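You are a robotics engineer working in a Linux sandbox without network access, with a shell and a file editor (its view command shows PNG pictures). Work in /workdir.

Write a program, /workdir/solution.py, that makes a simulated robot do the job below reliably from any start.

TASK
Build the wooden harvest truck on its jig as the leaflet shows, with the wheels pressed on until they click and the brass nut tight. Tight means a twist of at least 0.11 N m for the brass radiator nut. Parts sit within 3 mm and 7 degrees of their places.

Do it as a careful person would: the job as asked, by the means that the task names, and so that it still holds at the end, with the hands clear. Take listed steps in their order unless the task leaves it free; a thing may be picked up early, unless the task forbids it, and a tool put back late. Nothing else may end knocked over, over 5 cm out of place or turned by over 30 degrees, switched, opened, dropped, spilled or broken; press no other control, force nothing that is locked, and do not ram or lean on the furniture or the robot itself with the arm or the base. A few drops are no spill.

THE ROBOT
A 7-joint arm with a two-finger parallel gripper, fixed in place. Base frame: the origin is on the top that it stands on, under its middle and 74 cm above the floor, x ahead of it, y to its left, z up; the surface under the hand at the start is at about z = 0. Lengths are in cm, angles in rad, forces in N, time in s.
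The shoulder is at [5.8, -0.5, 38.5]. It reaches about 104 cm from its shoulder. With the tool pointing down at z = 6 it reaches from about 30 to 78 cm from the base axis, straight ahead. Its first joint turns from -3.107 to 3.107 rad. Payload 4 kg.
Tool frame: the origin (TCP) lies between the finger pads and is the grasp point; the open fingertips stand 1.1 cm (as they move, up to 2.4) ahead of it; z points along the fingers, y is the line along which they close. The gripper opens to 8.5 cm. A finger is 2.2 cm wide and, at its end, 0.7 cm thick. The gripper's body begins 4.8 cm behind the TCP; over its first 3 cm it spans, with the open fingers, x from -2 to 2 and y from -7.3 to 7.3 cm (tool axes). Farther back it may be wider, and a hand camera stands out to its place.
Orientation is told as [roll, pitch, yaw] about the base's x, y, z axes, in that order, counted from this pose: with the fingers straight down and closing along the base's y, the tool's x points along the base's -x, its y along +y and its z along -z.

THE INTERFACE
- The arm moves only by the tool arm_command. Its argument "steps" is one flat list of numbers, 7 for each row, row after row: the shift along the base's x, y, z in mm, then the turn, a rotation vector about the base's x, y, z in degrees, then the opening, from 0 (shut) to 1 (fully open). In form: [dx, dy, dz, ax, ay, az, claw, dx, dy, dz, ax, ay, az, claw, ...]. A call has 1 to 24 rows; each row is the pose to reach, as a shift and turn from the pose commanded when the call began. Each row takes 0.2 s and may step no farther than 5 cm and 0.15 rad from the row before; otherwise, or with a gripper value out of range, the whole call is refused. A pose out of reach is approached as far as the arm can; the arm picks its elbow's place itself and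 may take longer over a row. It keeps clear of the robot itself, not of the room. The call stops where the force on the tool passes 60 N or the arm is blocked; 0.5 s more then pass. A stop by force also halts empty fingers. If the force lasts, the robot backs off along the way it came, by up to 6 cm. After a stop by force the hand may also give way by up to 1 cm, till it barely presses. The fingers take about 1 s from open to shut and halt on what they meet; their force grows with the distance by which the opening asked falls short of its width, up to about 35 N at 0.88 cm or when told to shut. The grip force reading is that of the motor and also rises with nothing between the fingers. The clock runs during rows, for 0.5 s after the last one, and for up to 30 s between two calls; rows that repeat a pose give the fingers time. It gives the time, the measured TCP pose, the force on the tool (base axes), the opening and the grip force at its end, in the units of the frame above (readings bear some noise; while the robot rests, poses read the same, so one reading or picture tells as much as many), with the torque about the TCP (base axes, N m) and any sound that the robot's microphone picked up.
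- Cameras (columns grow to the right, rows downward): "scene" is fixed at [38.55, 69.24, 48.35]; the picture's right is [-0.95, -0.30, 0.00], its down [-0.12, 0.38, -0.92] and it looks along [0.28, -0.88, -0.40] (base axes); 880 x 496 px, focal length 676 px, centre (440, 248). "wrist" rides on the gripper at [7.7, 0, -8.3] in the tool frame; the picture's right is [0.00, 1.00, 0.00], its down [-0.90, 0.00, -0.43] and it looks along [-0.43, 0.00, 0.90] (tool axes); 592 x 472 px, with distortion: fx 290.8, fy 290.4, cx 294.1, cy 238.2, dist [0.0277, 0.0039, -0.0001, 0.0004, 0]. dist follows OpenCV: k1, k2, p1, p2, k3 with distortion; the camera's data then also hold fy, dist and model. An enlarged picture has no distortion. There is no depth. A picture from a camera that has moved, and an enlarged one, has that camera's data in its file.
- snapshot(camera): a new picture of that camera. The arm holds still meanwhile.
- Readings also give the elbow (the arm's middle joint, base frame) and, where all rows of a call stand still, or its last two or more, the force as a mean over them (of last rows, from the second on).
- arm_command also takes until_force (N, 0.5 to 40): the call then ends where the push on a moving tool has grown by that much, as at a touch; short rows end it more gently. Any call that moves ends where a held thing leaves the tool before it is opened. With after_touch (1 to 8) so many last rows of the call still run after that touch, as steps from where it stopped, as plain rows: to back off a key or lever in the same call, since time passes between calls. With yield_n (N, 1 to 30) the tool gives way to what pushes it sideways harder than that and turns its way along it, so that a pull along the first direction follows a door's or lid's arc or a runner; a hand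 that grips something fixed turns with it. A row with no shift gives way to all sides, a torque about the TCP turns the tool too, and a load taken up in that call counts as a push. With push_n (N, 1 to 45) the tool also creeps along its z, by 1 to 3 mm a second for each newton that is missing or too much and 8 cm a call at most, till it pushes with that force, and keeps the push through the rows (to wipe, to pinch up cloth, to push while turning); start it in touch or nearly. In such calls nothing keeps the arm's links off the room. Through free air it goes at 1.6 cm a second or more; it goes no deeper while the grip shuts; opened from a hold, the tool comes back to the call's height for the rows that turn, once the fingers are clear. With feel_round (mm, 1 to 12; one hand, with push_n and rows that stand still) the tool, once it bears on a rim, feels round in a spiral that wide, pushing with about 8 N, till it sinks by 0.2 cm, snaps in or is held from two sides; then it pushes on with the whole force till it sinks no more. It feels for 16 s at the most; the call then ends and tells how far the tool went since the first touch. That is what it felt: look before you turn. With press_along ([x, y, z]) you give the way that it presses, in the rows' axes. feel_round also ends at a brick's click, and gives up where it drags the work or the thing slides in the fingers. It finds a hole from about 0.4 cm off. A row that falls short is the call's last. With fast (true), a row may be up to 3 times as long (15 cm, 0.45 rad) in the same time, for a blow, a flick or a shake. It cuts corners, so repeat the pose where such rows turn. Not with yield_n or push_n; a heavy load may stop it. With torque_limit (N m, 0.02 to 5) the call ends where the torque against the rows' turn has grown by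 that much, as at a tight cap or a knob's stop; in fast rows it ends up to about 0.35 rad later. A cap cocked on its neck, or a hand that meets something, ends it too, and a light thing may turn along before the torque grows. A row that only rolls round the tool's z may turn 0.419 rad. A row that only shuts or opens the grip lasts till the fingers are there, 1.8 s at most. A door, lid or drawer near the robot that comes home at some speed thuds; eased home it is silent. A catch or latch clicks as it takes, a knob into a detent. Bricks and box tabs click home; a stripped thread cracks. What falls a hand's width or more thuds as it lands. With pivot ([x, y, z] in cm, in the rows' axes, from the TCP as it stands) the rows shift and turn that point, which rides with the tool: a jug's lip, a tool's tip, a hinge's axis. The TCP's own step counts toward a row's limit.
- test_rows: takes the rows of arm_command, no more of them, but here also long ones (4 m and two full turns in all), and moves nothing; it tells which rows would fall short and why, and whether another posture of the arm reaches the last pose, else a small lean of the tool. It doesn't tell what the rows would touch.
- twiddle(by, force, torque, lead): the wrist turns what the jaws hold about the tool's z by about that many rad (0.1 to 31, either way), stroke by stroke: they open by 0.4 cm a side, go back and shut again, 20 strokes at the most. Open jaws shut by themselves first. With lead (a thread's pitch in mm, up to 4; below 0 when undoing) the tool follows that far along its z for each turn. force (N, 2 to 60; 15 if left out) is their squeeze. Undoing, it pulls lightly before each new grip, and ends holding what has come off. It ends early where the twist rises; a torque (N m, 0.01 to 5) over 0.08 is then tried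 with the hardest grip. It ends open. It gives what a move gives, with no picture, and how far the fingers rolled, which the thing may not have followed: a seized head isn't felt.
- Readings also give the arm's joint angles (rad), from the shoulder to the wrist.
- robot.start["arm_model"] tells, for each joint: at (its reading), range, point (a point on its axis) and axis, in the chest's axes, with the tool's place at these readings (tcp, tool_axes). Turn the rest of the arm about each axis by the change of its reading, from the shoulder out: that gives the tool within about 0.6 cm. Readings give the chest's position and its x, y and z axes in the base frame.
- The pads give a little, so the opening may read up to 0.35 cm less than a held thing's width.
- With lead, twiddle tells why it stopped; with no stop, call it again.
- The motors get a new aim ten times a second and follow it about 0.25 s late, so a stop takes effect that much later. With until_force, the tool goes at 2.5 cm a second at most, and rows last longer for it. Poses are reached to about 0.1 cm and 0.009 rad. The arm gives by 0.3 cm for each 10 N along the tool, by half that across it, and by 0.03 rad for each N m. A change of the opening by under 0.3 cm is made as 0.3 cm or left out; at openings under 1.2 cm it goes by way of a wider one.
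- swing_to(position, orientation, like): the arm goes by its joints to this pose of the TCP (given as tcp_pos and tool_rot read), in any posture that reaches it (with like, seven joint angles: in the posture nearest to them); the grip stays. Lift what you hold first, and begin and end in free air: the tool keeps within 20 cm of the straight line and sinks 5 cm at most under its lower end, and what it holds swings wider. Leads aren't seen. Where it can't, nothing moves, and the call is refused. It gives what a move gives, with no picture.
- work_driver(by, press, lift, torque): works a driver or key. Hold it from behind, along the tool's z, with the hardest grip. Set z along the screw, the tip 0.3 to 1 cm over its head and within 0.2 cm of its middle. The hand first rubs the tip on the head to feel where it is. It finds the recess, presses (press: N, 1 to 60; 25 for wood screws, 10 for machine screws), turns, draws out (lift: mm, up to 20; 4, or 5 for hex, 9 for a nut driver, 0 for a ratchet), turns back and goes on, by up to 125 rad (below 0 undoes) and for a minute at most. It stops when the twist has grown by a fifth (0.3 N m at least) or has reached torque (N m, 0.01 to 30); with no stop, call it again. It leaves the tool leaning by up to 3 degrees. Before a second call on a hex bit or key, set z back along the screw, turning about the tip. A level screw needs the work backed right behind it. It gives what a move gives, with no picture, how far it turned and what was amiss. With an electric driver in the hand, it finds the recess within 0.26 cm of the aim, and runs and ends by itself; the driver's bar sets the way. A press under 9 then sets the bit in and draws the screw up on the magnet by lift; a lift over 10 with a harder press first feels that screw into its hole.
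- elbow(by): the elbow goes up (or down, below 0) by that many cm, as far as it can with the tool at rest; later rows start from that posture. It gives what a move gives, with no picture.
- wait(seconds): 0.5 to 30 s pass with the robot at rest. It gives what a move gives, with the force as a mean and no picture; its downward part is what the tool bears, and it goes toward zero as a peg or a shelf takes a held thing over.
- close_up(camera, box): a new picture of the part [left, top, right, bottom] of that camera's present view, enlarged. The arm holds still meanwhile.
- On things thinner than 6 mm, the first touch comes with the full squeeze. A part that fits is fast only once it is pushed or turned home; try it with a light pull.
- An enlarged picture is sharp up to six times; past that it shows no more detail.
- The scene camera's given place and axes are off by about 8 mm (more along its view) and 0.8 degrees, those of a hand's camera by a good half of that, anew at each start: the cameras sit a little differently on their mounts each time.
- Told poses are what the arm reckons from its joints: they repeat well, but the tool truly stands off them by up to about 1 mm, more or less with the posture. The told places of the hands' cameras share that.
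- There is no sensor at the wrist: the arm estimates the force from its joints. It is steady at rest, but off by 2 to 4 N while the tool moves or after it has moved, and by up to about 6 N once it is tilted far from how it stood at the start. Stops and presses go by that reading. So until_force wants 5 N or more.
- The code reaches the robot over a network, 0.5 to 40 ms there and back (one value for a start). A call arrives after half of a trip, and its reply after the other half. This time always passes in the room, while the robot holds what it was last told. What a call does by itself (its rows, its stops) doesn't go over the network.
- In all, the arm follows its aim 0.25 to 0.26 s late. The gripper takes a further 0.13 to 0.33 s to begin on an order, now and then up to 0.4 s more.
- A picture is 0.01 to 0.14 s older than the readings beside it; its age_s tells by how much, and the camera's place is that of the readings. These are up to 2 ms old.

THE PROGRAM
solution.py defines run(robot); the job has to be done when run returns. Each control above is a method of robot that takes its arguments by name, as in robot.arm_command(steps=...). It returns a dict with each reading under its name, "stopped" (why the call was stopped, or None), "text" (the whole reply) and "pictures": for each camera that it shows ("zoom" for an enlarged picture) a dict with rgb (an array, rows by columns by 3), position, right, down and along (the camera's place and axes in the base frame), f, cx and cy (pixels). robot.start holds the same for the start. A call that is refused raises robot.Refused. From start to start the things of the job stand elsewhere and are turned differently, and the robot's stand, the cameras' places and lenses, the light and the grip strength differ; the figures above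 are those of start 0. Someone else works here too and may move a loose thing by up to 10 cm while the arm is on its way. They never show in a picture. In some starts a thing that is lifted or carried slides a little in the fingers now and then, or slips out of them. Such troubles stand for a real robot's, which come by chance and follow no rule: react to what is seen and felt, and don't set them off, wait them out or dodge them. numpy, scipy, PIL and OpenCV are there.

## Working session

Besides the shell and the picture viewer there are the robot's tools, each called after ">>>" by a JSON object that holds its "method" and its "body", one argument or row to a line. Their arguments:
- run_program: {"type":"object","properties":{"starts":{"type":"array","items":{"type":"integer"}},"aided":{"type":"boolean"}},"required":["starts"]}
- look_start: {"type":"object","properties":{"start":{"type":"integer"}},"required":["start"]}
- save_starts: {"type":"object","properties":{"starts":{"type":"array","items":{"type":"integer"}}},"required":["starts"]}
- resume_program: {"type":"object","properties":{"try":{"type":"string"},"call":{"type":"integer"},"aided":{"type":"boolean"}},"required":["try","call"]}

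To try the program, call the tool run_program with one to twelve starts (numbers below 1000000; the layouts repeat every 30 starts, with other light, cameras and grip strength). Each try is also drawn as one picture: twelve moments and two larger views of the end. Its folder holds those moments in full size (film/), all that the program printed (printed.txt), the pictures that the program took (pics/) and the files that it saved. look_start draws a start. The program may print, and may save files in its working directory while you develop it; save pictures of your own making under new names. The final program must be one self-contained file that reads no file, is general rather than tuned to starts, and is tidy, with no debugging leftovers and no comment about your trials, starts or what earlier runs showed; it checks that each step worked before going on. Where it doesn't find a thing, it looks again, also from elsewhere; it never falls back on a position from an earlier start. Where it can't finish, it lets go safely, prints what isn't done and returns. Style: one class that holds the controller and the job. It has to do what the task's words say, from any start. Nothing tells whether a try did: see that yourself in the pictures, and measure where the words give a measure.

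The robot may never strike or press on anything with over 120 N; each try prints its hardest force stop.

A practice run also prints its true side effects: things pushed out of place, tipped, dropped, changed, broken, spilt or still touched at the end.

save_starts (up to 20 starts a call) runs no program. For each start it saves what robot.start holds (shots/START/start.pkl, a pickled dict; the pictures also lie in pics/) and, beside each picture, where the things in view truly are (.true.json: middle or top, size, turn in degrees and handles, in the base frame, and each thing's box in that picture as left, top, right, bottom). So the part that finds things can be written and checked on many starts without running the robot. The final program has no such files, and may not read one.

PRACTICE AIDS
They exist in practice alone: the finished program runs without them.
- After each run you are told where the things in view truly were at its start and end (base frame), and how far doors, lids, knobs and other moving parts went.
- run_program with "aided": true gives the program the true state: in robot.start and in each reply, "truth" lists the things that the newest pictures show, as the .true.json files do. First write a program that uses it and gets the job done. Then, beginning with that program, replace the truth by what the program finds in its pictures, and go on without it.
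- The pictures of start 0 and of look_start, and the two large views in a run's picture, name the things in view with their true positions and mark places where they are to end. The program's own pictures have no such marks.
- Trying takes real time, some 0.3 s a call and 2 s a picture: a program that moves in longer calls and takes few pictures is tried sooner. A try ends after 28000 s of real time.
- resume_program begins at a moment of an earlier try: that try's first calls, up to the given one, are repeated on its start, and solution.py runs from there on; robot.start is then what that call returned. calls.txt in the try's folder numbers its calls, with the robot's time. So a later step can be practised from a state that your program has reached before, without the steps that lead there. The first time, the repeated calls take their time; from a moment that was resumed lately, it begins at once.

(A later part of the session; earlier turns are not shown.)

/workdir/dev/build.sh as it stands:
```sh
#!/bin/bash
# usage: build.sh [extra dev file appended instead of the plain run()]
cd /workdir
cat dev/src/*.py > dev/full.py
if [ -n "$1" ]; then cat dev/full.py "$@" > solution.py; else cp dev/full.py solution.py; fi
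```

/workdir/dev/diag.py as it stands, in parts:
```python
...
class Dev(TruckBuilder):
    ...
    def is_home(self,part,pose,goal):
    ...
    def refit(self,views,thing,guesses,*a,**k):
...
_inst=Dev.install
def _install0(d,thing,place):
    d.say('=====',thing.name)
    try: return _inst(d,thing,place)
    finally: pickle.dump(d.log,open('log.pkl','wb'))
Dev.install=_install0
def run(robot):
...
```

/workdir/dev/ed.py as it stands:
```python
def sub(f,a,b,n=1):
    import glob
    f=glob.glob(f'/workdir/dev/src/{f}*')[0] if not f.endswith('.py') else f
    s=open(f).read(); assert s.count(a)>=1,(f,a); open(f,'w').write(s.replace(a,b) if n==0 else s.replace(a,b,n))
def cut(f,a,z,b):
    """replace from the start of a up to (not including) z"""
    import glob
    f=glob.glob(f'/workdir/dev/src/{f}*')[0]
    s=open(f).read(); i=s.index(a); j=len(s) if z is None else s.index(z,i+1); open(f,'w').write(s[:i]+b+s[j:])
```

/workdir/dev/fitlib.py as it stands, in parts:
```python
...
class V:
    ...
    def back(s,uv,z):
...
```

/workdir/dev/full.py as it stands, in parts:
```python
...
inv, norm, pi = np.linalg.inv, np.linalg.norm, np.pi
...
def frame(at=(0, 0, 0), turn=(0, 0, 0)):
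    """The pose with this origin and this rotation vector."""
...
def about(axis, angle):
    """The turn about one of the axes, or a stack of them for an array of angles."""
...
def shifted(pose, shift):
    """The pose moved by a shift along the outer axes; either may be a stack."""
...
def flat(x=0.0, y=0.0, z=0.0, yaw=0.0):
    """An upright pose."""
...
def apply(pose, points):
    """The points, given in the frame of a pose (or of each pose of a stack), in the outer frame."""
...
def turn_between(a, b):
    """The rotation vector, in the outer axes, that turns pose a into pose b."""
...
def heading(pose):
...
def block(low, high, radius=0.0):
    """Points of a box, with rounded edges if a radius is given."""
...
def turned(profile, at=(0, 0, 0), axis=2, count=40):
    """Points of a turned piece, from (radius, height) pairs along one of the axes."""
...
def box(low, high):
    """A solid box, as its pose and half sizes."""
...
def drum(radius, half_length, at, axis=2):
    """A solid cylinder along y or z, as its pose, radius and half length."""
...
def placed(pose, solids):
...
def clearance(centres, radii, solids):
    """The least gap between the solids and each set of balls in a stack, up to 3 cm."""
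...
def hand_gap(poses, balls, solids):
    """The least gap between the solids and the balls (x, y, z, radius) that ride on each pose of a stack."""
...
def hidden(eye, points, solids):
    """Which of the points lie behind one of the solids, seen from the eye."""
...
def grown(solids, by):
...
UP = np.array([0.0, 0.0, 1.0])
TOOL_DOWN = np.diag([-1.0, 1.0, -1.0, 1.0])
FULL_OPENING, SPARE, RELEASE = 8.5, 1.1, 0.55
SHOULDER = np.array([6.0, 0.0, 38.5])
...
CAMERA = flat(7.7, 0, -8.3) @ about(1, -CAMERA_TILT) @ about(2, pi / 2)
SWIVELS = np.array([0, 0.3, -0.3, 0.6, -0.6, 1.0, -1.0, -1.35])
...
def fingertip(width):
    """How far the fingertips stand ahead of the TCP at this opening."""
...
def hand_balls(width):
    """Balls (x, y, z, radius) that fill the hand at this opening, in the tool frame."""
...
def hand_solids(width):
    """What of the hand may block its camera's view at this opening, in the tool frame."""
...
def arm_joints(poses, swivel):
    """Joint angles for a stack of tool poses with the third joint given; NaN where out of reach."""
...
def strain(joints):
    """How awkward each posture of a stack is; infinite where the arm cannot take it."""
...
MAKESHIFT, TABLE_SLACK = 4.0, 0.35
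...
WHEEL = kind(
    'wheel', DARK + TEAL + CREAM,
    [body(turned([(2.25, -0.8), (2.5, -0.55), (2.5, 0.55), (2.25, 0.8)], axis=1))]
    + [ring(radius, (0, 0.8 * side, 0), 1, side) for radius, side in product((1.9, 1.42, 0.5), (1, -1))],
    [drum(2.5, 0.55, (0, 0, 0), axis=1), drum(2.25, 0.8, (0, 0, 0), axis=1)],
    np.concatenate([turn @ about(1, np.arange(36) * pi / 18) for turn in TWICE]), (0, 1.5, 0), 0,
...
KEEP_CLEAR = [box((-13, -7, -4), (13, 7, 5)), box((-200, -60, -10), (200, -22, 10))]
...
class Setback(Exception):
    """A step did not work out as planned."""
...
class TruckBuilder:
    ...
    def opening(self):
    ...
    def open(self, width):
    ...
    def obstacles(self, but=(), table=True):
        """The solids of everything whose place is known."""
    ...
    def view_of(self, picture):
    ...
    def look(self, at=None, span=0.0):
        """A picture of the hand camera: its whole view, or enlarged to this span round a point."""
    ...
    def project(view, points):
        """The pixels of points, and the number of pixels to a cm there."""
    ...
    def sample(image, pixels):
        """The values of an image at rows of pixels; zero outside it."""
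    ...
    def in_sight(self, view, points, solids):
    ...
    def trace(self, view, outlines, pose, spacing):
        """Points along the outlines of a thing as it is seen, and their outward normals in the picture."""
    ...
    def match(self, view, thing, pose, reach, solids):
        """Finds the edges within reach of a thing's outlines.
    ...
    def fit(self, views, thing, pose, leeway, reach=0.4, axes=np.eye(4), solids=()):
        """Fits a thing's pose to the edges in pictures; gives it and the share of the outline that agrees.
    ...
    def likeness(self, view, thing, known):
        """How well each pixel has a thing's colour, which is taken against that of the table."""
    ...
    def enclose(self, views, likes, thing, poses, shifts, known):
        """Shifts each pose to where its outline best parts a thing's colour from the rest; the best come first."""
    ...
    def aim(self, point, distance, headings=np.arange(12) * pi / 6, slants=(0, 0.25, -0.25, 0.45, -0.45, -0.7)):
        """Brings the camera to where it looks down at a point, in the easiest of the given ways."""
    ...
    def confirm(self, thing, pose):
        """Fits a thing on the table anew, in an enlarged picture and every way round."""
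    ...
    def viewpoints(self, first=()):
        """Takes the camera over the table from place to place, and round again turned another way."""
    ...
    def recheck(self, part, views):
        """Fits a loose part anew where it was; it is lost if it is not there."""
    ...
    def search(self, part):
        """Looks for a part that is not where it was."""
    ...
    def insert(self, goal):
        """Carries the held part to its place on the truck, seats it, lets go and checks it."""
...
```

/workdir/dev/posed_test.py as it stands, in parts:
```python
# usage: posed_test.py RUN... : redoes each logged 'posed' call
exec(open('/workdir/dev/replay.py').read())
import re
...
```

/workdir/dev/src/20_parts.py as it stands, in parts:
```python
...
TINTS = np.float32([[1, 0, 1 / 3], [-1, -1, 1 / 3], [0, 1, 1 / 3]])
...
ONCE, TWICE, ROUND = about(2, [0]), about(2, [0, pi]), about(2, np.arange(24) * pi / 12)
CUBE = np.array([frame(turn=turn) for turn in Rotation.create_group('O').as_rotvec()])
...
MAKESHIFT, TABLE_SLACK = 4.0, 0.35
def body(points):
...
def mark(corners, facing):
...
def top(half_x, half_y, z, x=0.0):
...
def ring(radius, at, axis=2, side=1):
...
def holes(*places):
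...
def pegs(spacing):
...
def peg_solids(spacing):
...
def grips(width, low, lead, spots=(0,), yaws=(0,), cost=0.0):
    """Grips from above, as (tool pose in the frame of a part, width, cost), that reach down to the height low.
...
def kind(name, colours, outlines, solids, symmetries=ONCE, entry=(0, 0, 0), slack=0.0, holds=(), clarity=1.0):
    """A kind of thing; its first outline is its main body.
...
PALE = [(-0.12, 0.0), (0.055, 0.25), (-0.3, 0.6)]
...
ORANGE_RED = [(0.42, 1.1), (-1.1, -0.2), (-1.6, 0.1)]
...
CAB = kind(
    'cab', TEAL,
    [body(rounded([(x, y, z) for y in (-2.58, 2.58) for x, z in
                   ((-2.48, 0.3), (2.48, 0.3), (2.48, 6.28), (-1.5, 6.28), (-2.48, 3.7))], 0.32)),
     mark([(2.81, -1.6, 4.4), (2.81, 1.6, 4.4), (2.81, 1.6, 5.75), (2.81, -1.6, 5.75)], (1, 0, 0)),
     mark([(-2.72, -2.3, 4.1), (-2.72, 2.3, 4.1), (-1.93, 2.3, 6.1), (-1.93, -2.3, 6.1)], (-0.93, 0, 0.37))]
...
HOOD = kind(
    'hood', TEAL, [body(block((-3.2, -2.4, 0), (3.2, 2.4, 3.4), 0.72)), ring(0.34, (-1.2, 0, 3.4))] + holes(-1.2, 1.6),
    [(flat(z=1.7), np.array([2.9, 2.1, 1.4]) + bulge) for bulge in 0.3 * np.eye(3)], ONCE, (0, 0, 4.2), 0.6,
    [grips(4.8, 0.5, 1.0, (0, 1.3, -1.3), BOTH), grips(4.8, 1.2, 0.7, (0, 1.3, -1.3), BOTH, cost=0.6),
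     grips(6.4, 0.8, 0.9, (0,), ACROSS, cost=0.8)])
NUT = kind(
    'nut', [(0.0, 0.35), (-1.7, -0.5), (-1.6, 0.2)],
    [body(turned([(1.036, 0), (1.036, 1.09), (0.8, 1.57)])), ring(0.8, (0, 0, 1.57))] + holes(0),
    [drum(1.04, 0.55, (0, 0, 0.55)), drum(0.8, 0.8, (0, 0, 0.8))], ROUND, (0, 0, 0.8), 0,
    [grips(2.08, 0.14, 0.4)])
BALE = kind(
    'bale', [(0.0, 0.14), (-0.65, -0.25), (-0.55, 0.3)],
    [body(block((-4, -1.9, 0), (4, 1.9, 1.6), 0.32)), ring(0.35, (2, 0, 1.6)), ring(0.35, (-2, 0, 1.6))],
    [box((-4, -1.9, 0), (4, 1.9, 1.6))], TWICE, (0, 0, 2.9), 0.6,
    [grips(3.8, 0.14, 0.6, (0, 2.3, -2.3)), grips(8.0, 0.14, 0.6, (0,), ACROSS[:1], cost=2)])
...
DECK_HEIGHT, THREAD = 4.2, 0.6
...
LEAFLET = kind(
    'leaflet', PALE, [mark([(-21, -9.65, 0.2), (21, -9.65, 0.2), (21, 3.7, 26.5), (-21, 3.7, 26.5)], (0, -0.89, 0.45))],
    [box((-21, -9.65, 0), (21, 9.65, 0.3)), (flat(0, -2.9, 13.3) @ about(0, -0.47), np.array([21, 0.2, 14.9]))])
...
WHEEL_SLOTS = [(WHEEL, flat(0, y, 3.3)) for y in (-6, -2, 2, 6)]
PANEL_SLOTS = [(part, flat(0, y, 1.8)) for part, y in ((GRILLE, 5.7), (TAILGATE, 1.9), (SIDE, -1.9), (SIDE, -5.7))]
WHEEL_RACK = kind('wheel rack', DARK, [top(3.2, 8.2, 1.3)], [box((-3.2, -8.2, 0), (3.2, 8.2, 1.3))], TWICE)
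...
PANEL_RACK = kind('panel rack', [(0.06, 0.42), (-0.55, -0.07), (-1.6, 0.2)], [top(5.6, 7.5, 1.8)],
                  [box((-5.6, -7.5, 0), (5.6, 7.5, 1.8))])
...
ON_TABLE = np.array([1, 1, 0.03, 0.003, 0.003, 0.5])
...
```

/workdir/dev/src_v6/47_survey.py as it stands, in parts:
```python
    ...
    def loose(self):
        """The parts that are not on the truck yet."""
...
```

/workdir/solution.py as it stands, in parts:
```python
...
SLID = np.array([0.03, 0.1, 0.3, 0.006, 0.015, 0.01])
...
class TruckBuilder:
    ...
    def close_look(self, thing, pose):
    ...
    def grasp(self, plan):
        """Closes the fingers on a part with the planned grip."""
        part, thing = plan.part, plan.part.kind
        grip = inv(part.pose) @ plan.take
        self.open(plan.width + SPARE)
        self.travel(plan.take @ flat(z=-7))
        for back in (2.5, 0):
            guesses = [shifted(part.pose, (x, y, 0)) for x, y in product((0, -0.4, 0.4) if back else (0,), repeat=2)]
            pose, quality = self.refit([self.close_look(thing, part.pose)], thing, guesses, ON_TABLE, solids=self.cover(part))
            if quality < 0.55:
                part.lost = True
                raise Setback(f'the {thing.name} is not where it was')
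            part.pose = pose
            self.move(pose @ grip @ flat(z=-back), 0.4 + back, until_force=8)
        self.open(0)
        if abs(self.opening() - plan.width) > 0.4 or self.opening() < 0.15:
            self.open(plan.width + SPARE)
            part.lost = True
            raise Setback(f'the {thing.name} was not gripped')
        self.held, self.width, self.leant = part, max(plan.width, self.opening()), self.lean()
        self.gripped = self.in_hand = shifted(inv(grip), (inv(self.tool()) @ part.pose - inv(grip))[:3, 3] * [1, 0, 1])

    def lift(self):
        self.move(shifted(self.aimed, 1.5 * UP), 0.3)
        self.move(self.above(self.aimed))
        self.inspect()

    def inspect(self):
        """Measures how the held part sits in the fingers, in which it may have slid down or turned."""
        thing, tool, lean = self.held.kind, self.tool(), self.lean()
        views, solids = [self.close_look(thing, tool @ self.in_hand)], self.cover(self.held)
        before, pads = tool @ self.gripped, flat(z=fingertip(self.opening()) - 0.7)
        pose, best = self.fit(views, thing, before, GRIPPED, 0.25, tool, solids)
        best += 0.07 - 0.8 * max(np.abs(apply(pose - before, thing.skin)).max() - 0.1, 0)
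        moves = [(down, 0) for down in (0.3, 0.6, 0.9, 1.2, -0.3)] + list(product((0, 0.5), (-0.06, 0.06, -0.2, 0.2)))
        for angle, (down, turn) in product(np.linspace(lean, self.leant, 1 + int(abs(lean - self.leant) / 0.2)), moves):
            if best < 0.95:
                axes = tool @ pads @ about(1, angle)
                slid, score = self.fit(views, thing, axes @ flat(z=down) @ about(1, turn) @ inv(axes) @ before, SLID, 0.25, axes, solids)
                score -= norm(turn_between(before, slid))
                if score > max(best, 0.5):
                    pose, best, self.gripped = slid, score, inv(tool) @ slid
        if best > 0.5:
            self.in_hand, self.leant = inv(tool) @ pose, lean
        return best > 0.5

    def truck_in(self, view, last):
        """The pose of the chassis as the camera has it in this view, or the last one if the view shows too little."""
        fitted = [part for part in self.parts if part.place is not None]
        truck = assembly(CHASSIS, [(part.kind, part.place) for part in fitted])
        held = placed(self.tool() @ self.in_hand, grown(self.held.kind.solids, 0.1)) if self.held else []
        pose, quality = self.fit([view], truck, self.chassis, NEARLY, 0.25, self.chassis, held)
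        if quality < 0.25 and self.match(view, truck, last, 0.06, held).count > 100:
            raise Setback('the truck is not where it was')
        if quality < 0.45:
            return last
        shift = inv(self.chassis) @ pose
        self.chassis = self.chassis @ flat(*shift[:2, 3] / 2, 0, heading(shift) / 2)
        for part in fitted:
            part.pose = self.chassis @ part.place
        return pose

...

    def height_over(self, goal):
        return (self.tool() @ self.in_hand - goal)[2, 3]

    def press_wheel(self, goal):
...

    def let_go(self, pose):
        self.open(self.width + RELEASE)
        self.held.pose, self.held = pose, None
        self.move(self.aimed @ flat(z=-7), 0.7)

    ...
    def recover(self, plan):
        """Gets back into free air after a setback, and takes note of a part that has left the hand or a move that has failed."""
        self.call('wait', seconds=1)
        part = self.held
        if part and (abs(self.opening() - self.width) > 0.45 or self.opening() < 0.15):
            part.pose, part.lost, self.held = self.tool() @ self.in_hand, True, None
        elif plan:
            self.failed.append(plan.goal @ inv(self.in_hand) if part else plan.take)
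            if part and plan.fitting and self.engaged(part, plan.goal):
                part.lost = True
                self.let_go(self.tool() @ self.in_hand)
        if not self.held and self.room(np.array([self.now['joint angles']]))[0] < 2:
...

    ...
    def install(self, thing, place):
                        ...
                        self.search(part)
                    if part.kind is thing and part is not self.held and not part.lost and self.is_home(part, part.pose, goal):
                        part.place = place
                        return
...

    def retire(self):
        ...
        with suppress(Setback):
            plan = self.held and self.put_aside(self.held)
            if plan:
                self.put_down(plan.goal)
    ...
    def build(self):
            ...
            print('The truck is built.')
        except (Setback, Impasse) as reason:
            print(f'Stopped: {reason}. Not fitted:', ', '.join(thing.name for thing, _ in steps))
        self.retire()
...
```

```bash
cd /workdir && cat > /tmp/tidy1.py <<'EOF'
import sys; sys.path.insert(0,'/workdir/dev')
from ed import sub, cut

# ---- 10_head: missing docstrings
sub('10','def heading(pose):\n','def heading(pose):\n    """The angle of a pose about the vertical."""\n')
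sub('10','def placed(pose, solids):\n','def placed(pose, solids):\n    """The solids, given in the frame of a pose, in the outer frame."""\n')
sub('10','def grown(solids, by):\n','def grown(solids, by):\n    """The solids, made larger on every side."""\n')

# ---- 20_parts
sub('20','def body(points):\n','def body(points):\n    """The outline of a convex piece."""\n')
sub('20','def mark(corners, facing):\n','def mark(corners, facing):\n    """The outline of a flat mark with straight sides."""\n')
sub('20','def top(half_x, half_y, z, x=0.0):\n    return mark([(x + a * half_x,','def top(half_x, half_y, z):\n    """The outline of a level rectangle."""\n    return mark([(a * half_x,')
sub('20','def ring(radius, at, axis=2, side=1):\n','def ring(radius, at, axis=2, side=1):\n    """The outline of a round mark."""\n')
sub('20','def holes(*places):\n','def holes(*places):\n    """The outlines of the holes under a part."""\n')
sub('20','def pegs(spacing):\n','def pegs(spacing):\n    """The outlines of the two pegs under a panel."""\n')
sub('20','def peg_solids(spacing):\n','def peg_solids(spacing):\n    """The solids of the two pegs under a panel."""\n')
cut('20','        floors = [(hand[axis, :3]','    return found\n','''        downs = [hand[axis, :3] * side for axis, side in product((0, 2), (1, -1))]
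        floors = [(down, (apply(inv(hand), skin) @ down).max() - 0.12) for down in downs if down[2] > 0.4]
        if np.ptp(x) > 3:
            asides = np.linspace(x.min() - 0.7, x.max() + 0.7, 9)[1:-1]
        else:
            asides = np.linspace(x.min() - 0.8, x.max() + 0.8, 7)
        for aside in asides:
            near = z[np.abs(x - aside) < 0.9].min()
            depths = [near + bite for bite in (0.5, 1.0, 1.8)]
            depths += [(floor - aside * down[0] - 1.1 * abs(down[0])) / down[2] for down, floor in floors]
            for depth in depths:
                bite = np.minimum(1.1 - np.abs(x - aside), depth - z)
                if bite.max() > 0.2 and depth - near < 3.5:
                    lever = np.hypot(x[bite > 0].mean(), z[bite > 0].mean())
                    cost = MAKESHIFT + 4 * max(0.7 - bite.max(), 0) + 0.4 * lever
                    tool = axes @ hand @ flat(aside, 0, depth - fingertip(width))
                    found += [(tool @ about(2, yaw), width, cost) for yaw in yaws]
''')
sub('20',"    spin = np.sign(turn_between(*symmetries[:2]).round(3)) * (len(symmetries) > 2) if len(symmetries) > 1 else np.zeros(3)\n",
"    spin = np.sign(turn_between(*symmetries[:2]).round(3)) if len(symmetries) > 2 else np.zeros(3)\n")
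cut('20','SIDE = kind(','TAILGATE = kind(','''POSTS = [((x - 0.35, -0.35, 0), (x + 0.35, 0.35, 2.8)) for x in (-2.9, 0, 2.9)]
SIDE = kind(
    'side', [(0.16, 0.42), (-0.55, -0.15), (-1.6, -0.2)],
    [body(block((-4.2, -0.19, 0), (4.2, 0.19, 2.8), 0.08)), top(4.18, 0.17, 2.77)]
    + [body(block(*post, 0.08)) for post in POSTS] + pegs(2.9),
    [box((-4.2, -0.19, 0), (4.2, 0.19, 2.8))] + [box(*post) for post in POSTS] + peg_solids(2.9),
    TWICE, (0, 0, 1.1), 0.55, [grips(0.7, 1.25, 0.7, (0, 2.9, -2.9))], 0.85)
''')
cut('20','ORANGE, WHITE = (','# The frame of the chassis','''PUMPKIN = [(1.75 * (1 - abs(z) ** 3.33) ** 0.3, 1.525 * (1 + z)) for z in np.sin(np.linspace(-1.5, 1.5, 19))]
ORANGE, WHITE = (
    kind(name, colour,
         [body(turned(PUMPKIN)), body(turned([(0.49, 3.02), (0.22, 3.9)])), ring(0.22, (0, 0, 3.9))] + holes(0),
         [drum(1.75, 0.9, (0, 0, 1.52)), drum(1.2, 1.52, (0, 0, 1.52)), drum(0.25, 0.45, (0, 0, 3.45))],
         ROUND, (0, 0, 1.3), 0.7, [grips(3.55, 0.7, 0.8), grips(3.55, 1.2, 0.4, cost=1.5)], 0.92)
    for name, colour in (('orange pumpkin', ORANGE_RED), ('white pumpkin', PALE)))

''')
sub('20',"AXLES = [(x, side)","SOCKETS = [(-10.9, 1.4), (3.5, 2.45), (9.3, 2.45), (11.15, 1.2)]\nAXLES = [(x, side)")
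sub('20',"""    [top(11.7, 3, 0)]
    + [ring(0.29, (x, side * y, 0)) for x, y in ((-10.9, 1.4), (3.5, 2.45), (9.3, 2.45), (11.15, 1.2)) for side in (1, -1)]
""","""    [top(11.7, 3, 0)] + [ring(0.29, (x, side * y, 0)) for x, y in SOCKETS for side in (1, -1)]
""")

# ---- 30_arm
sub('30','''    def call(self, control, **arguments):
        try:
            self.now = getattr(self.robot, control)(**arguments)
        except self.robot.Refused as refusal:
            raise Setback(str(refusal))
        return self.now['stopped']

    def tool(self):
''','''    def ask(self, control, **arguments):
        """The reply of one of the robot's controls."""
        try:
            return getattr(self.robot, control)(**arguments)
        except self.robot.Refused as refusal:
            raise Setback(str(refusal)) from refusal

    def call(self, control, **arguments):
        """Works one of the controls that move the arm and keeps its readings; tells what stopped it."""
        self.now = self.ask(control, **arguments)
        return self.now['stopped']

    def tool(self):
        """The measured pose of the tool."""
''')
sub('30',"    def open(self, width):\n",'    def open(self, width):\n        """Sets the fingers to a width."""\n')
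sub('30',"""            stopped = self.call('swing_to', position=pose[:3, 3].tolist(), orientation=angles.tolist(), like=joints.tolist())
""","""            stopped = self.call('swing_to', position=pose[:3, 3].tolist(), orientation=angles.tolist(),
                                like=joints.tolist())
""")

# ---- 40_vision
cut('40','    def view_of(self, picture):','    def look(','''    def view_of(self, picture):
        """A picture of the hand camera, made ready for measuring."""
        axes = Rotation.from_matrix(np.transpose([picture[way] for way in ('right', 'down', 'along')]))
        told = frame(self.now['tcp_pos'], axes.as_rotvec()) @ flat(*-inv(CAMERA)[:3, 3])
        image = cv2.GaussianBlur(picture['rgb'].astype(np.float32) + 8, (0, 0), 0.8)
        return SimpleNamespace(
            told=told, pose=told @ self.mount_error, focal=picture['f'],
            centre=np.array([picture['cx'], picture['cy']]) - 0.5, image=image, tints=np.log(image) @ TINTS,
            hand=placed(self.tool(), hand_solids(self.opening())))

''')
sub('40',"""            middle = np.clip(np.add([lens['cx'], lens['cy']], lens['f'] * np.array([x, y]) / max(z, 1)), half, size - half)
""","""            pixel = np.array([lens['cx'], lens['cy']]) + lens['f'] * np.array([x, y]) / max(z, 1)
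            middle = np.clip(pixel, half, size - half)
""")
sub('40',"self.robot.close_up(camera='wrist', box=edges)","self.ask('close_up', camera='wrist', box=edges)")
sub('40',"    def in_sight(self, view, points, solids):\n",'    def in_sight(self, view, points, solids):\n        """Which of the points are in a picture, and neither behind the hand nor behind one of the solids."""\n')
cut('40',"        strips = np.array([self.sample","        left, centre, right","""        along = normals[:, None, ::-1] * [1, -1]
        strips = np.array([self.sample(view.image, across + aside * along) for aside in (-2, 0, 2)])
""")
cut('40',"        worth = np.sqrt(peak)","        row, k =","""        is_edge = (peak >= before) & (peak > after) & (peak > noise[:, None])
        worth = np.sqrt(peak) * np.exp(-0.5 * (steps[2:-2] / span) ** 2) * is_edge
""")
cut('40',"        return SimpleNamespace(points=apply(inv(pose), points[good])","\n    def fit(","""        return SimpleNamespace(points=apply(inv(pose), points[good]), votes=votes[good] / votes.mean(),
                               planes=(planes / norm(planes, axis=1, keepdims=True))[good], count=len(points))
""")

# ---- 45_find
cut('45',"            covers.append(cv2.GaussianBlur","        cover = np.max(covers, 0)","""            core, surroundings = (cv2.GaussianBlur(cover, (0, 0), share * spread) for share in (0.55, 1.5))
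            covers.append(core - surroundings)
""")
cut('45',"        guesses = []\n        for pose in poses:\n            scores","                    share += seen.mean()","""        guesses, depths = [], (0.25, min(0.25 + thing.size[:2].min() / 8, 0.7))
        for pose in poses:
            scores, share = np.zeros(len(shifts)), 0.0
            for view, like in zip(views, likes):
                scale = self.project(view, pose[:3, 3])[1][0]
                points, normals = self.trace(view, thing.patches, pose, scale * thing.size.max() / 14)
                seen = self.in_sight(view, points, known)
                if seen.any():
                    pixels = self.project(view, points[seen] + shifts[:, None])[0]
                    scores += sum(side * self.sample(like, pixels - side * depth * scale * normals[seen]).sum(1)
                                  for side in (1, -1) for depth in depths) / 2 / len(seen)
""")
cut('45',"        turns = about(2, np.arange(0, 2 * pi, pi / 24","        return best\n","""        shifts = np.array(list(product(span, span, [0])))
        turns = about(2, np.arange(0, 2 * pi, pi / 24 if thing.size.max() > 10 else pi / 12)) @ rest
        for spot, _ in self.patches(view, like, thing, [apply(rest, thing.middle)[2]], known):
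            guesses = self.enclose([view], [like], thing, shifted(turns, spot * [1, 1, 0]), shifts, known)
            for share, guess in guesses[:8]:
                if share > max(0.2, 0.75 * guesses[0][0]):
                    pose, quality = self.fit([view], thing, guess, ON_TABLE, 0.6, solids=known)
                    sure = quality * min(share / 0.6, 1) + 0.05 * share
                    if sure > best[1]:
                        best = pose, sure
""")
cut('45',"        flips = [flip for flip in CUBE","        nudges, flips =","""        changes = np.abs(np.abs(CUBE[:, :3, :3]) @ thing.size - thing.size).max(1)
        flips = CUBE[changes < 0.2 * thing.size.max()]
""")
sub('45',"(flat(*thing.middle) @ changes @ flat(*-thing.middle) for changes in (nudges, flips))","(flat(*thing.middle) @ stack @ flat(*-thing.middle) for stack in (nudges, flips))")
cut('45','        """How much speaks for a fitted pose',"    def aim(",'''        """How much speaks for a fitted pose: edges found less those missed, the colour, a support and room for it."""
        def gaps(points):
            points = apply(pose, points)
            return np.minimum(clearance(points[:, None], np.zeros(1), known), points[:, 2])

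        length = sum(self.match(view, thing, pose, 0.06, known).count / self.project(view, pose[:3, 3])[1][0]
                     for view in views)
        share = self.enclose(views, likes, thing, [pose], np.zeros((1, 3)), known)[0][0]
        has_room = np.median(gaps((thing.core + thing.middle) / 2)) > 0
        misfit = max(gaps(thing.skin).min(), -gaps(thing.core).min(), 0)
        return (quality - 0.3) * length * max(share, 0) * has_room / (1 + (misfit / 0.6) ** 4)

''')
cut('45',"        joints = joints[np.arange(len(poses))","        for k in np.argsort(cost)","""        cost[np.isnan(cost)] = np.inf
        joints = joints[np.arange(len(poses)), cost.argmin(1)]
        cost = cost.min(1) + 1.5 * np.abs(np.tile(slants, len(headings)) - slants[0])
""")
sub('45',"""        for x, yaw, slant in ((-8, 2.3, 0.25), (8, 1.2, 0.4), (-8, 0.4, -0.1), (8, -0.3, 0.25), (-8, -1.3, -0.1), (8, -2.3, 0.25)):
""","""        for x, yaw, slant in ((-8, 2.3, 0.25), (8, 1.2, 0.4), (-8, 0.4, -0.1),
                              (8, -0.3, 0.25), (-8, -1.3, -0.1), (8, -2.3, 0.25)):
""")
cut('45',"        poses = self.chassis @ shifted(about(2, yaw.ravel())","            scores += (inner - outer)","""        spots = np.c_[x.ravel(), y.ravel(), np.full(x.size, -DECK_HEIGHT)]
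        poses = self.chassis @ shifted(about(2, yaw.ravel()), spots)
        rim = LEAFLET.outlines[0][0]
        rims = [apply(poses, rim + share * (rim - LEAFLET.middle)) for share in (-0.07, 0.07)]
        scores = 0
        for view in views:
            like = self.likeness(view, LEAFLET, self.screens)
            inner, outer = (self.sample(like, self.project(view, points)[0]) for points in rims)
""")

# ---- 47_survey
cut('47',"    def cover(self, *but):","    def confirm(",'''    def held_solids(self):
        """The solids of what is in the hand."""
        return placed(self.tool() @ self.in_hand, grown(self.held.kind.solids, 0.1)) if self.held else []

    def cover(self, *but):
        """The solids that may hide something from the camera."""
        return self.obstacles(but, table=False) + ([] if self.held in but else self.held_solids())

''')
cut('47',"        for distance, headings in ((42,","                if self.aim(spot, distance","""        rounds = [(42, np.arange(12) * pi / 6), (34, [2.6, 3.1, 3.6]), (34, [1.1, 1.6, 2.1]), (34, [4.2, 4.7, 5.2])]
        for distance, headings in rounds:
            for spot in list(first) + spots:
""")
sub('47',"""        missing = [(WHEEL_RACK, WHEEL_SLOTS), (PANEL_RACK, PANEL_SLOTS)] + [(loose, []) for loose in (CAB, HOOD, BALE, ORANGE, WHITE, NUT)]
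""","""        missing = [(WHEEL_RACK, WHEEL_SLOTS), (PANEL_RACK, PANEL_SLOTS)]
        missing += [(loose, []) for loose in (CAB, HOOD, BALE, ORANGE, WHITE, NUT)]
""")
cut('47',"    def leads(self, part):","    def search(",'''    def unexplained(self, view, thing, known):
        """How well each pixel has a thing's colour, counted less where a known part of such a colour is seen."""
        like = self.likeness(view, thing, known)
        for other in self.parts:
            low = np.maximum(thing.colours[:, None, :, 0], other.kind.colours[..., 0])
            high = np.minimum(thing.colours[:, None, :, 1], other.kind.colours[..., 1])
            if not other.lost and (low < high).all(2).any():
                outline = cv2.convexHull(self.project(view, apply(other.pose, other.kind.skin))[0].astype(np.int32))
                like *= cv2.fillConvexPoly(np.ones_like(like), outline, 0.35)
        return like

    def leads(self, part):
        """Spots where a lost part may be, each with how often it has been tried.

        The first is where the part was; patches of its colour follow, the plainest and nearest first.
        """
        thing, last = part.kind, np.minimum(apply(part.pose, part.kind.middle), (np.inf, np.inf, 6))
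        tried = last[None]
        yield last, 0
        for view in self.viewpoints([last * [1, 1, 0]]):
            known = self.cover()
            like = self.unexplained(view, thing, known)
            patches = list(self.patches(view, like, thing, (1, 2.5, 5.5), grown(known, 0.2)))
            for _ in range(min(len(patches), 2)):
                tries = np.array([(norm((tried - spot)[:, :2], axis=1) < 4).sum() for spot, _ in patches])
                k = np.argmax([plain / (8 + norm(spot - last)) for spot, plain in patches] / 3.0 ** tries)
                tried = np.r_[tried, [patches[k][0]]]
                yield patches[k][0], tries[k]

''')
cut('47',"            if not part.lost and sum(self.in_sight","                self.recheck(part, views)","""            middle = apply(part.pose, [part.kind.middle])
            if not part.lost and sum(self.in_sight(view, middle, self.cover(part))[0] for view in views) > 1:
""")
EOF
grep -n "top(" dev/src/20_parts.py; python /tmp/tidy1.py && awk 'length>120 {print substr(FILENAME,9,2)":"FNR":"length}' dev/src/*.py | tr '\n' ' '
```

```text
22:def top(half_x, half_y, z, x=0.0):
158:    [body(block((-4.2, -0.19, 0), (4.2, 0.19, 2.8), 0.08)), top(4.18, 0.17, 2.77)]
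164:    [body(block((-2.8, -0.35, 0), (2.8, 0.35, 2.6), 0.16)), top(2.78, 0.33, 2.52)] + pegs(1.2),
182:    [top(11.7, 3, 0)]
198:WHEEL_RACK = kind('wheel rack', DARK, [top(3.2, 8.2, 1.3)], [box((-3.2, -8.2, 0), (3.2, 8.2, 1.3))], TWICE)
200:PANEL_RACK = kind('panel rack', [(0.06, 0.42), (-0.55, -0.07), (-1.6, 0.2)], [top(5.6, 7.5, 1.8)],
50:5:131 50:9:126 50:18:130 50:37:134 50:39:136 50:41:130 50:48:121 50:59:128 50:75:139 50:79:121 50:112:134 50:116:133 50:120:125 50:135:137 50:144:122 50:162:126 50:163:144 60:18:126 60:48:137 60:215:129 60:256:126 
```

```bash
cd /workdir && cat > dev/src/50_plan.py <<'EOF'

    # Choosing grips.

    def mishaps(self, tools):
        """A cost for each tool pose of a stack at which moves have failed; after the second one it is given up."""
        count = np.zeros(len(tools))
        for pose in self.failed:
            count += (np.abs(tools - pose)[:, :3] * [4, 4, 4, 0.7]).max((1, 2)) < 1
        return np.where(count > 1, np.inf, 1.5 * count)

    def rate(self, part, pose, grips, wanted, taking=False, fitting=False):
        """The cost of each wanted grip for taking a part from a pose or leaving it there.

        A part that looks the same in several ways round is rated in the best one, which is given too.
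        """
        thing, (holds, widths, costs) = part.kind, grips
        ways = pose @ thing.symmetries
        slants, rolls = (ways[:, 2, :3] @ holds[:, :3, axis].T for axis in (2, 1))
        live = wanted & (slants < -0.4) & (np.abs(rolls) < 0.7)
        if thing is WHEEL:
            live[np.arange(len(ways)) % 3 > 0] &= costs < MAKESHIFT
        if fitting and thing is NUT:
            live &= (slants < -0.997) & (norm(holds[:, :2, 3], axis=1) < 0.2)
        cost = 1.5 * np.arccos(np.clip(-slants, -1, 1)) + 5 * np.maximum(slants + 0.65, 0) + np.abs(rolls)
        cost[~live] = np.inf
        if taking or (fitting and self.engaged(part, pose)):
            slack = 0
        else:
            slack = thing.slack if fitting else TABLE_SLACK
        lift = 1.3 * fitting * pose[:3, :3] @ thing.entry
        others = self.obstacles([part])
        own = placed(shifted(pose, slack * UP), thing.solids)
        least = 0.1 if grips is thing.grips else -0.05
        for width in np.unique(widths[live.any(0)]):
            way, hold = np.nonzero(live & (widths == width))
            tools = shifted(ways[way] @ holds[hold], slack * UP)
            carried = [tools, shifted(tools, lift), shifted(tools, lift + 3 * UP)]
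            empty = [tools @ flat(z=-back) for back in (0, 2, 4, 7)]
            shut, opened = hand_balls(width), hand_balls(min(width + (SPARE if taking else RELEASE), FULL_OPENING))
            extra = self.mishaps(tools)
            for stack, balls, solids in ((carried, shut, others), (empty, opened, others + own)):
                for poses in stack:
                    good = np.isfinite(extra)
                    gap = hand_gap(poses[good], balls, solids)
                    extra[good] += np.where(gap > least, 0.5 * np.maximum(0.3 - gap, 0), np.inf)
            good = np.isfinite(extra)
            strains = [strain(arm_joints(poses[good, None], SWIVELS)) for poses in (tools, carried[-1], empty[-1])]
            extra[good] += sum(strains).min(1) / 3
            good = np.isfinite(extra)
            for poses, spot in ((empty[-1], pose), (carried[-1], shifted(pose, lift + 3 * UP)), (empty[1], pose)):
                extra[good] += 0.4 * self.blind_spots(thing, spot, poses[good], others)
            cost[way, hold] += extra
        return cost.min(0), ways[cost.argmin(0)]

    @staticmethod
    def blind_spots(thing, pose, tools, solids):
        """How many of three points of a thing the solids hide from the camera, for each tool pose of a stack."""
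        points = apply(pose, thing.middle + np.outer([0, 0.4, -0.4], thing.size * [1, 0, 0.5]))
        return sum(hidden(point, (tools @ CAMERA)[:, :3, 3], grown(solids, -0.2)) for point in points if len(tools))

    @staticmethod
    def misses(thing, pose, goal):
        """How far each point of a part is from where it is at a goal, in the goal's axes."""
        misses = apply(pose - goal @ thing.symmetries, thing.skin) @ goal[:3, :3]
        return misses[np.abs(misses).max((1, 2)).argmin()]

    def engaged(self, part, goal):
        """Whether a part is on the pins of a goal, if not all the way."""
        pose, depth = self.tool() @ self.in_hand if part is self.held else part.pose, norm(part.kind.entry)
        miss, way = self.misses(part.kind, pose, goal), part.kind.entry / depth
        return norm(np.cross(miss, way), axis=1).max() < 0.7 and np.abs(miss @ way).mean() < depth - 0.3

    def in_the_way(self, thing, goal):
        """The loose parts that a thing would touch on its last stretch to a goal."""
        entry, points = goal[:3, :3] @ thing.entry, apply(goal, np.r_[thing.skin, [thing.middle]])
        points = np.concatenate([points + 1.3 * share * entry for share in (0, 0.5, 1)])
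        return [other for other in self.loose() if other is not self.held and not other.lost
                and clearance(points[None], np.zeros(len(points)), placed(other.pose, other.kind.solids))[0] < 0.7]

    def transfers(self, part, goals, limit, fitting=False):
        """For each goal the best single grip, of a cost below the limit, that takes a part there; or None."""
        if part is self.held:
            grips = inv(self.in_hand)[None], np.array([self.width]), np.zeros(1)
            take_cost, starts = np.zeros(1), [part.pose]
        else:
            grips = part.kind.grips
            take_cost, starts = self.rate(part, part.pose, grips, grips[2] < limit, taking=True)
        for goal in goals:
            cost, ends = self.rate(part, goal, grips, np.isfinite(take_cost), fitting=fitting)
            cost += take_cost + grips[2]
            k = cost.argmin()
            plan = SimpleNamespace(part=part, cost=cost[k], width=grips[1][k], take=starts[k] @ grips[0][k],
                                   goal=ends[k], fitting=fitting)
            yield plan if np.isfinite(plan.cost) else None

    def handiness(self, part, spots):
        """How handy each spot of the table is for a part, and whether the part has room there.

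        A handy spot is well within reach, and away from other things and from the edge.
        """
        solids = self.obstacles([part], table=False) + placed(self.chassis, KEEP_CLEAR)
        gap = sum(clearance(spots[:, None] + UP, np.array([radius]), solids) for radius in (3, 6))
        return gap - np.abs(norm(spots[:, :2] - SHOULDER[:2], axis=1) - 46) / 8, gap > part.kind.size.max() - 6

    def free_spots(self, part):
        """The handiest places on the table where a part can be put down and taken up again."""
        spots = apply(self.chassis, list(product(np.arange(-39, 40, 3), np.arange(-15, 22, 3), [-DECK_HEIGHT])))
        worth, free = self.handiness(part, spots)
        worth -= norm(spots - part.pose[:3, 3], axis=1) / 30
        for _ in range(4):
            if free.any():
                spot = spots[free][worth[free].argmax()]
                free &= norm(spots - spot, axis=1) >= 8
                yield spot

    def drag_plan(self, part):
        """The best way to drag a part that no grip reaches to a handier spot, under the shut fingertips; or None."""
        thing, others, balls = part.kind, self.obstacles([part]), hand_balls(0)
        points = apply(part.pose, np.r_[thing.skin, [thing.middle]])
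        paths = about(2, np.arange(24) * pi / 12)[:, None, :3, 0] * np.arange(7)[:, None]
        shifts, best = paths.reshape(-1, 3), None
        gaps = clearance(points + shifts[:, None], np.zeros(len(points)), others).reshape(24, 7)
        worth = self.handiness(part, points[-1] * [1, 1, 0] + shifts)[0].reshape(24, 7)
        gains = np.where(np.minimum.accumulate(gaps, 1) > gaps[0, 0] - 0.2, worth - worth[0, 0], 0)
        for *lean, yaw, x, y, z in np.random.default_rng(0).uniform(-1, 1, (1200, 6)) * [0.7, 0.7, pi, 0.4, 0.4, 0.4]:
            tool = frame(turn=(*lean, 0)) @ about(2, yaw) @ TOOL_DOWN
            tips = apply(tool, balls[:, :3])
            tool = shifted(tool, apply(part.pose, thing.middle + thing.size * (x, y, z)) - tips[tips[:, 2].argmin()])
            tools = shifted(tool, np.outer(np.arange(50, -10, -1) / 10, UP))
            tool = tools[(hand_gap(tools, balls, placed(part.pose, thing.solids)) < 0.05).argmax()]
            if hand_gap(tool[None], balls, others)[0] > 0.05:
                tools = shifted(tool, shifts)
                cost = strain(arm_joints(tools[:, None], SWIVELS)).min(1)
                cost[hand_gap(tools, balls, others) <= 0.05] = np.inf
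                cost = np.maximum.accumulate(cost.reshape(24, 7), 1) + np.where(gains > 0.5, -gains, np.inf)
                cost += norm(lean) + 3 * norm((x, y, z)) + self.mishaps(tool[None])[0]
                if cost.min() < (best.cost if best else np.inf):
                    best = SimpleNamespace(part=part, cost=cost.min(), take=tool, by=shifts[cost.argmin()],
                                           goal=None, fitting=False)
        return best

    def detour(self, part, limit, goal=None):
        """The first of the fewest moves that take a part by way of free spots to a goal, if one is given; or None."""
        thing, stages = part.kind, []
        for spot, rest in product(self.free_spots(part), thing.rests[:1 if limit == MAKESHIFT else None]):
            if apply(rest, thing.outlines[0][0])[:, 2].min() < 0.25:
                repeats = (thing.symmetries[:, :3, :3] @ rest[2, :3] @ rest[2, :3] > 0.999).sum()
                stages += [flat(*spot, yaw) @ rest for yaw in np.arange(0, 2 * pi / repeats, pi / 4)]
        plans = list(self.transfers(part, stages, limit))
        firsts = np.array([plan.cost + apply(plan.goal, thing.middle)[2] / 2 if plan else np.inf for plan in plans])
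        if np.isinf(firsts).all():
            return None
        if goal is None:
            return plans[firsts.argmin()]
        allowed = thing.grips[2] < limit
        onward = self.rate(part, goal, thing.grips, allowed, fitting=True)[0]
        for _ in range(3):
            takes = [self.rate(part, stage, thing.grips, np.isfinite(onward), taking=True)[0] for stage in stages]
            values = (takes + onward + thing.grips[2]).min(1)
            if np.isfinite(firsts + values).any():
                return plans[(firsts + values).argmin()]
            onward = np.min([onward] + [self.rate(part, stages[k], thing.grips, allowed)[0] + values[k]
                                        for k in np.argsort(values)[:min(np.isfinite(values).sum(), 24)]], 0)
        return None

    def put_aside(self, part):
        """The best move that takes a part to a free spot; or None."""
        plan = self.detour(part, MAKESHIFT) or self.detour(part, np.inf)
        return plan if plan or part is self.held else self.drag_plan(part)

    def best_move(self, parts, goal):
        """The best move that takes one of the parts to a goal, or toward it; or None."""
        for limit in (MAKESHIFT, np.inf):
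            plans = [plan for part in parts for plan in self.transfers(part, [goal], limit, fitting=True) if plan]
            if plans:
                return min(plans, key=lambda plan: plan.cost)
            for part in parts:
                plan = None if self.engaged(part, goal) else self.detour(part, limit, goal)
                if plan:
                    return plan
        return None

    def make_room(self, parts, goal):
        """A move that brings the first of the parts within a grip: of a neighbour that hinders, or a drag; or None."""
        part, everything = parts[0], self.parts
        neighbours = [other for other in self.loose() if other not in parts and not other.lost]
        neighbours.sort(key=lambda other: min(norm((other.pose - pose)[:3, 3]) for pose in (goal, part.pose)))
        for count, neighbour in enumerate(neighbours[:3], 1):
            self.parts = [other for other in everything if other not in neighbours[:count]]
            helps = self.best_move([part], goal)
            self.parts = everything
            if helps:
                return self.put_aside(neighbour) or self.drag_plan(part)
        return None if self.engaged(part, goal) else self.drag_plan(part)

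    def next_move(self, thing, goal):
        """The next move toward getting a part of a kind to a goal, which may be to clear the way; or None."""
        blocking = self.in_the_way(thing, goal)
        if self.held:
            plan = self.best_move([self.held], goal) if self.held.kind is thing and not blocking else None
            return plan or self.put_aside(self.held)
        parts = [part for part in blocking if part.kind is thing][:1]
        parts = parts or [part for part in self.loose() if part.kind is thing and not part.lost]
        for other in blocking:
            if other not in parts:
                return self.put_aside(other)
        return self.best_move(parts, goal) or self.make_room(parts, goal)
EOF
head -3 dev/src_v6/50_plan.py | cat -A | head -3; tail -3 dev/src_v6/47_survey.py | cat -A | cut -c1-60; head -3 dev/src_v6/60_job.py | cat -A; tail -2 dev/src_v6/50_plan.py | cat -A | cut -c1-50
```

```text
    # Choosing grips.$
$
    def mishaps(self, tools):$
        level = np.cross(UP, axis) if abs(axis[2]) < 0.98 el
        return pose @ frame(turn=thing.spin * np.arctan2(np.
$
    # Handling parts.$
$
    def close_look(self, thing, pose):$
        return plan or not self.engaged(parts[0], 
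$
```

```bash
cd /workdir && sed -i '1d' dev/src/50_plan.py && echo >> dev/src/50_plan.py && cat > /tmp/tidy2.py <<'EOF'
import sys; sys.path.insert(0,'/workdir/dev')
from ed import sub, cut
sub('60',"    def close_look(self, thing, pose):\n",'    def close_look(self, thing, pose):\n        """An enlarged picture of a thing."""\n')
sub('60',"""            pose, quality = self.refit([self.close_look(thing, part.pose)], thing, guesses, ON_TABLE, solids=self.cover(part))
""","""            view = self.close_look(thing, part.pose)
            pose, quality = self.refit([view], thing, guesses, ON_TABLE, solids=self.cover(part))
""")
sub('60',"    def lift(self):\n",'    def lift(self):\n        """Raises the held part into free air, slowly at first, and looks how it sits in the fingers."""\n')
sub('60',"""                slid, score = self.fit(views, thing, axes @ flat(z=down) @ about(1, turn) @ inv(axes) @ before, SLID, 0.25, axes, solids)
""","""                guess = axes @ flat(z=down) @ about(1, turn) @ inv(axes) @ before
                slid, score = self.fit(views, thing, guess, SLID, 0.25, axes, solids)
""")
sub('60','''        """Measures how the held part sits in the fingers, in which it may have slid down or turned."""''','''        """Measures how the held part, which may have slid or turned, sits in the fingers; tells whether it was seen."""''')
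sub('60',"""        held = placed(self.tool() @ self.in_hand, grown(self.held.kind.solids, 0.1)) if self.held else []
""","""        held = self.held_solids()
""")
sub('60',"    def height_over(self, goal):\n",'    def height_over(self, goal):\n        """How far the held part is above a goal."""\n')
sub('60',"    def let_go(self, pose):\n",'    def let_go(self, pose):\n        """Leaves the held part at a pose and draws the hand back."""\n')
sub('60','''        """Gets back into free air after a setback, and takes note of a part that has left the hand or a move that has failed."""''',
'''        """Gets back into free air after a setback, and notes a part that has left the hand or a move that failed."""''')
sub('60',"""                    if part.kind is thing and part is not self.held and not part.lost and self.is_home(part, part.pose, goal):
""","""                    at_rest = part is not self.held and not part.lost
                    if part.kind is thing and at_rest and self.is_home(part, part.pose, goal):
""")
sub('60',"""            plan = self.held and self.put_aside(self.held)
""","""            plan = self.put_aside(self.held) if self.held else None
""")
sub('60',"""        except (Setback, Impasse) as reason:
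""","""        except Exception as reason:
""")
sub('dev/diag.py'.replace('dev/','/workdir/dev/'),"""    try: return _inst(d,thing,place)
""","""    try: return _inst(d,thing,place)
    except Exception: traceback.print_exc(file=Dev.F); raise
""")
EOF
python /tmp/tidy2.py && dev/build.sh && awk 'length>120 {print FILENAME":"FNR":"$0}' dev/src/*.py; python -c "import ast;ast.parse(open('/workdir/solution.py').read())"; wc -l solution.py
(python dev/plan_test.py "range(20)" > /tmp/plan_after.txt 2>&1 &) ; python dev/posed_test.py 032_start32 032_start33 032_start35 032_start38 032_start40 032_start43 > /tmp/posed_after.txt; cat /tmp/posed_after.txt; sleep 240; diff <(cut -d' ' -f1,3- /tmp/plan_before.txt) <(cut -d' ' -f1,3- /tmp/plan_after.txt) && echo same
```

```text
1653 solution.py
032_start32 85 hood old [-6.83,-0.11,4.78]+z11 0.94 new [-6.8 -0.1  4.8] +z11 0.94 42s
032_start38 69 grille old [-36.48,-0.64,-3.8]-y0 0.84 new [-36.5  -0.6  -3.8] -y0 0.85 30s
032_start38 74 grille old [-42.38,7.32,-3.69]-y9 0.68 new [-42.4   7.3  -3.7] -y9 0.69 23s
032_start38 142 side old [-19.14,-15.12,-3.74]-y4 0.88 new [-19.1 -15.1  -3.7] +y3 0.88 31s
032_start38 159 side old [6.41,-2.48,1.44]+z0 0.86 new [ 6.4 -2.5  1.4] +z0 0.86 25s
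same
```

```bash
cd /workdir && rm -rf dev/src_v7 && cp -r dev/src dev/src_v7 && wc -l /tmp/plan_after.txt /tmp/plan_before.txt && dev/build.sh dev/diag.py && python -c "import ast;ast.parse(open('/workdir/solution.py').read())" && ls runs | tail -5
```

```text
 15 /tmp/plan_after.txt
 15 /tmp/plan_before.txt
 30 total
035_start33
036_start33
037_start33
038_start44
039_start44
```

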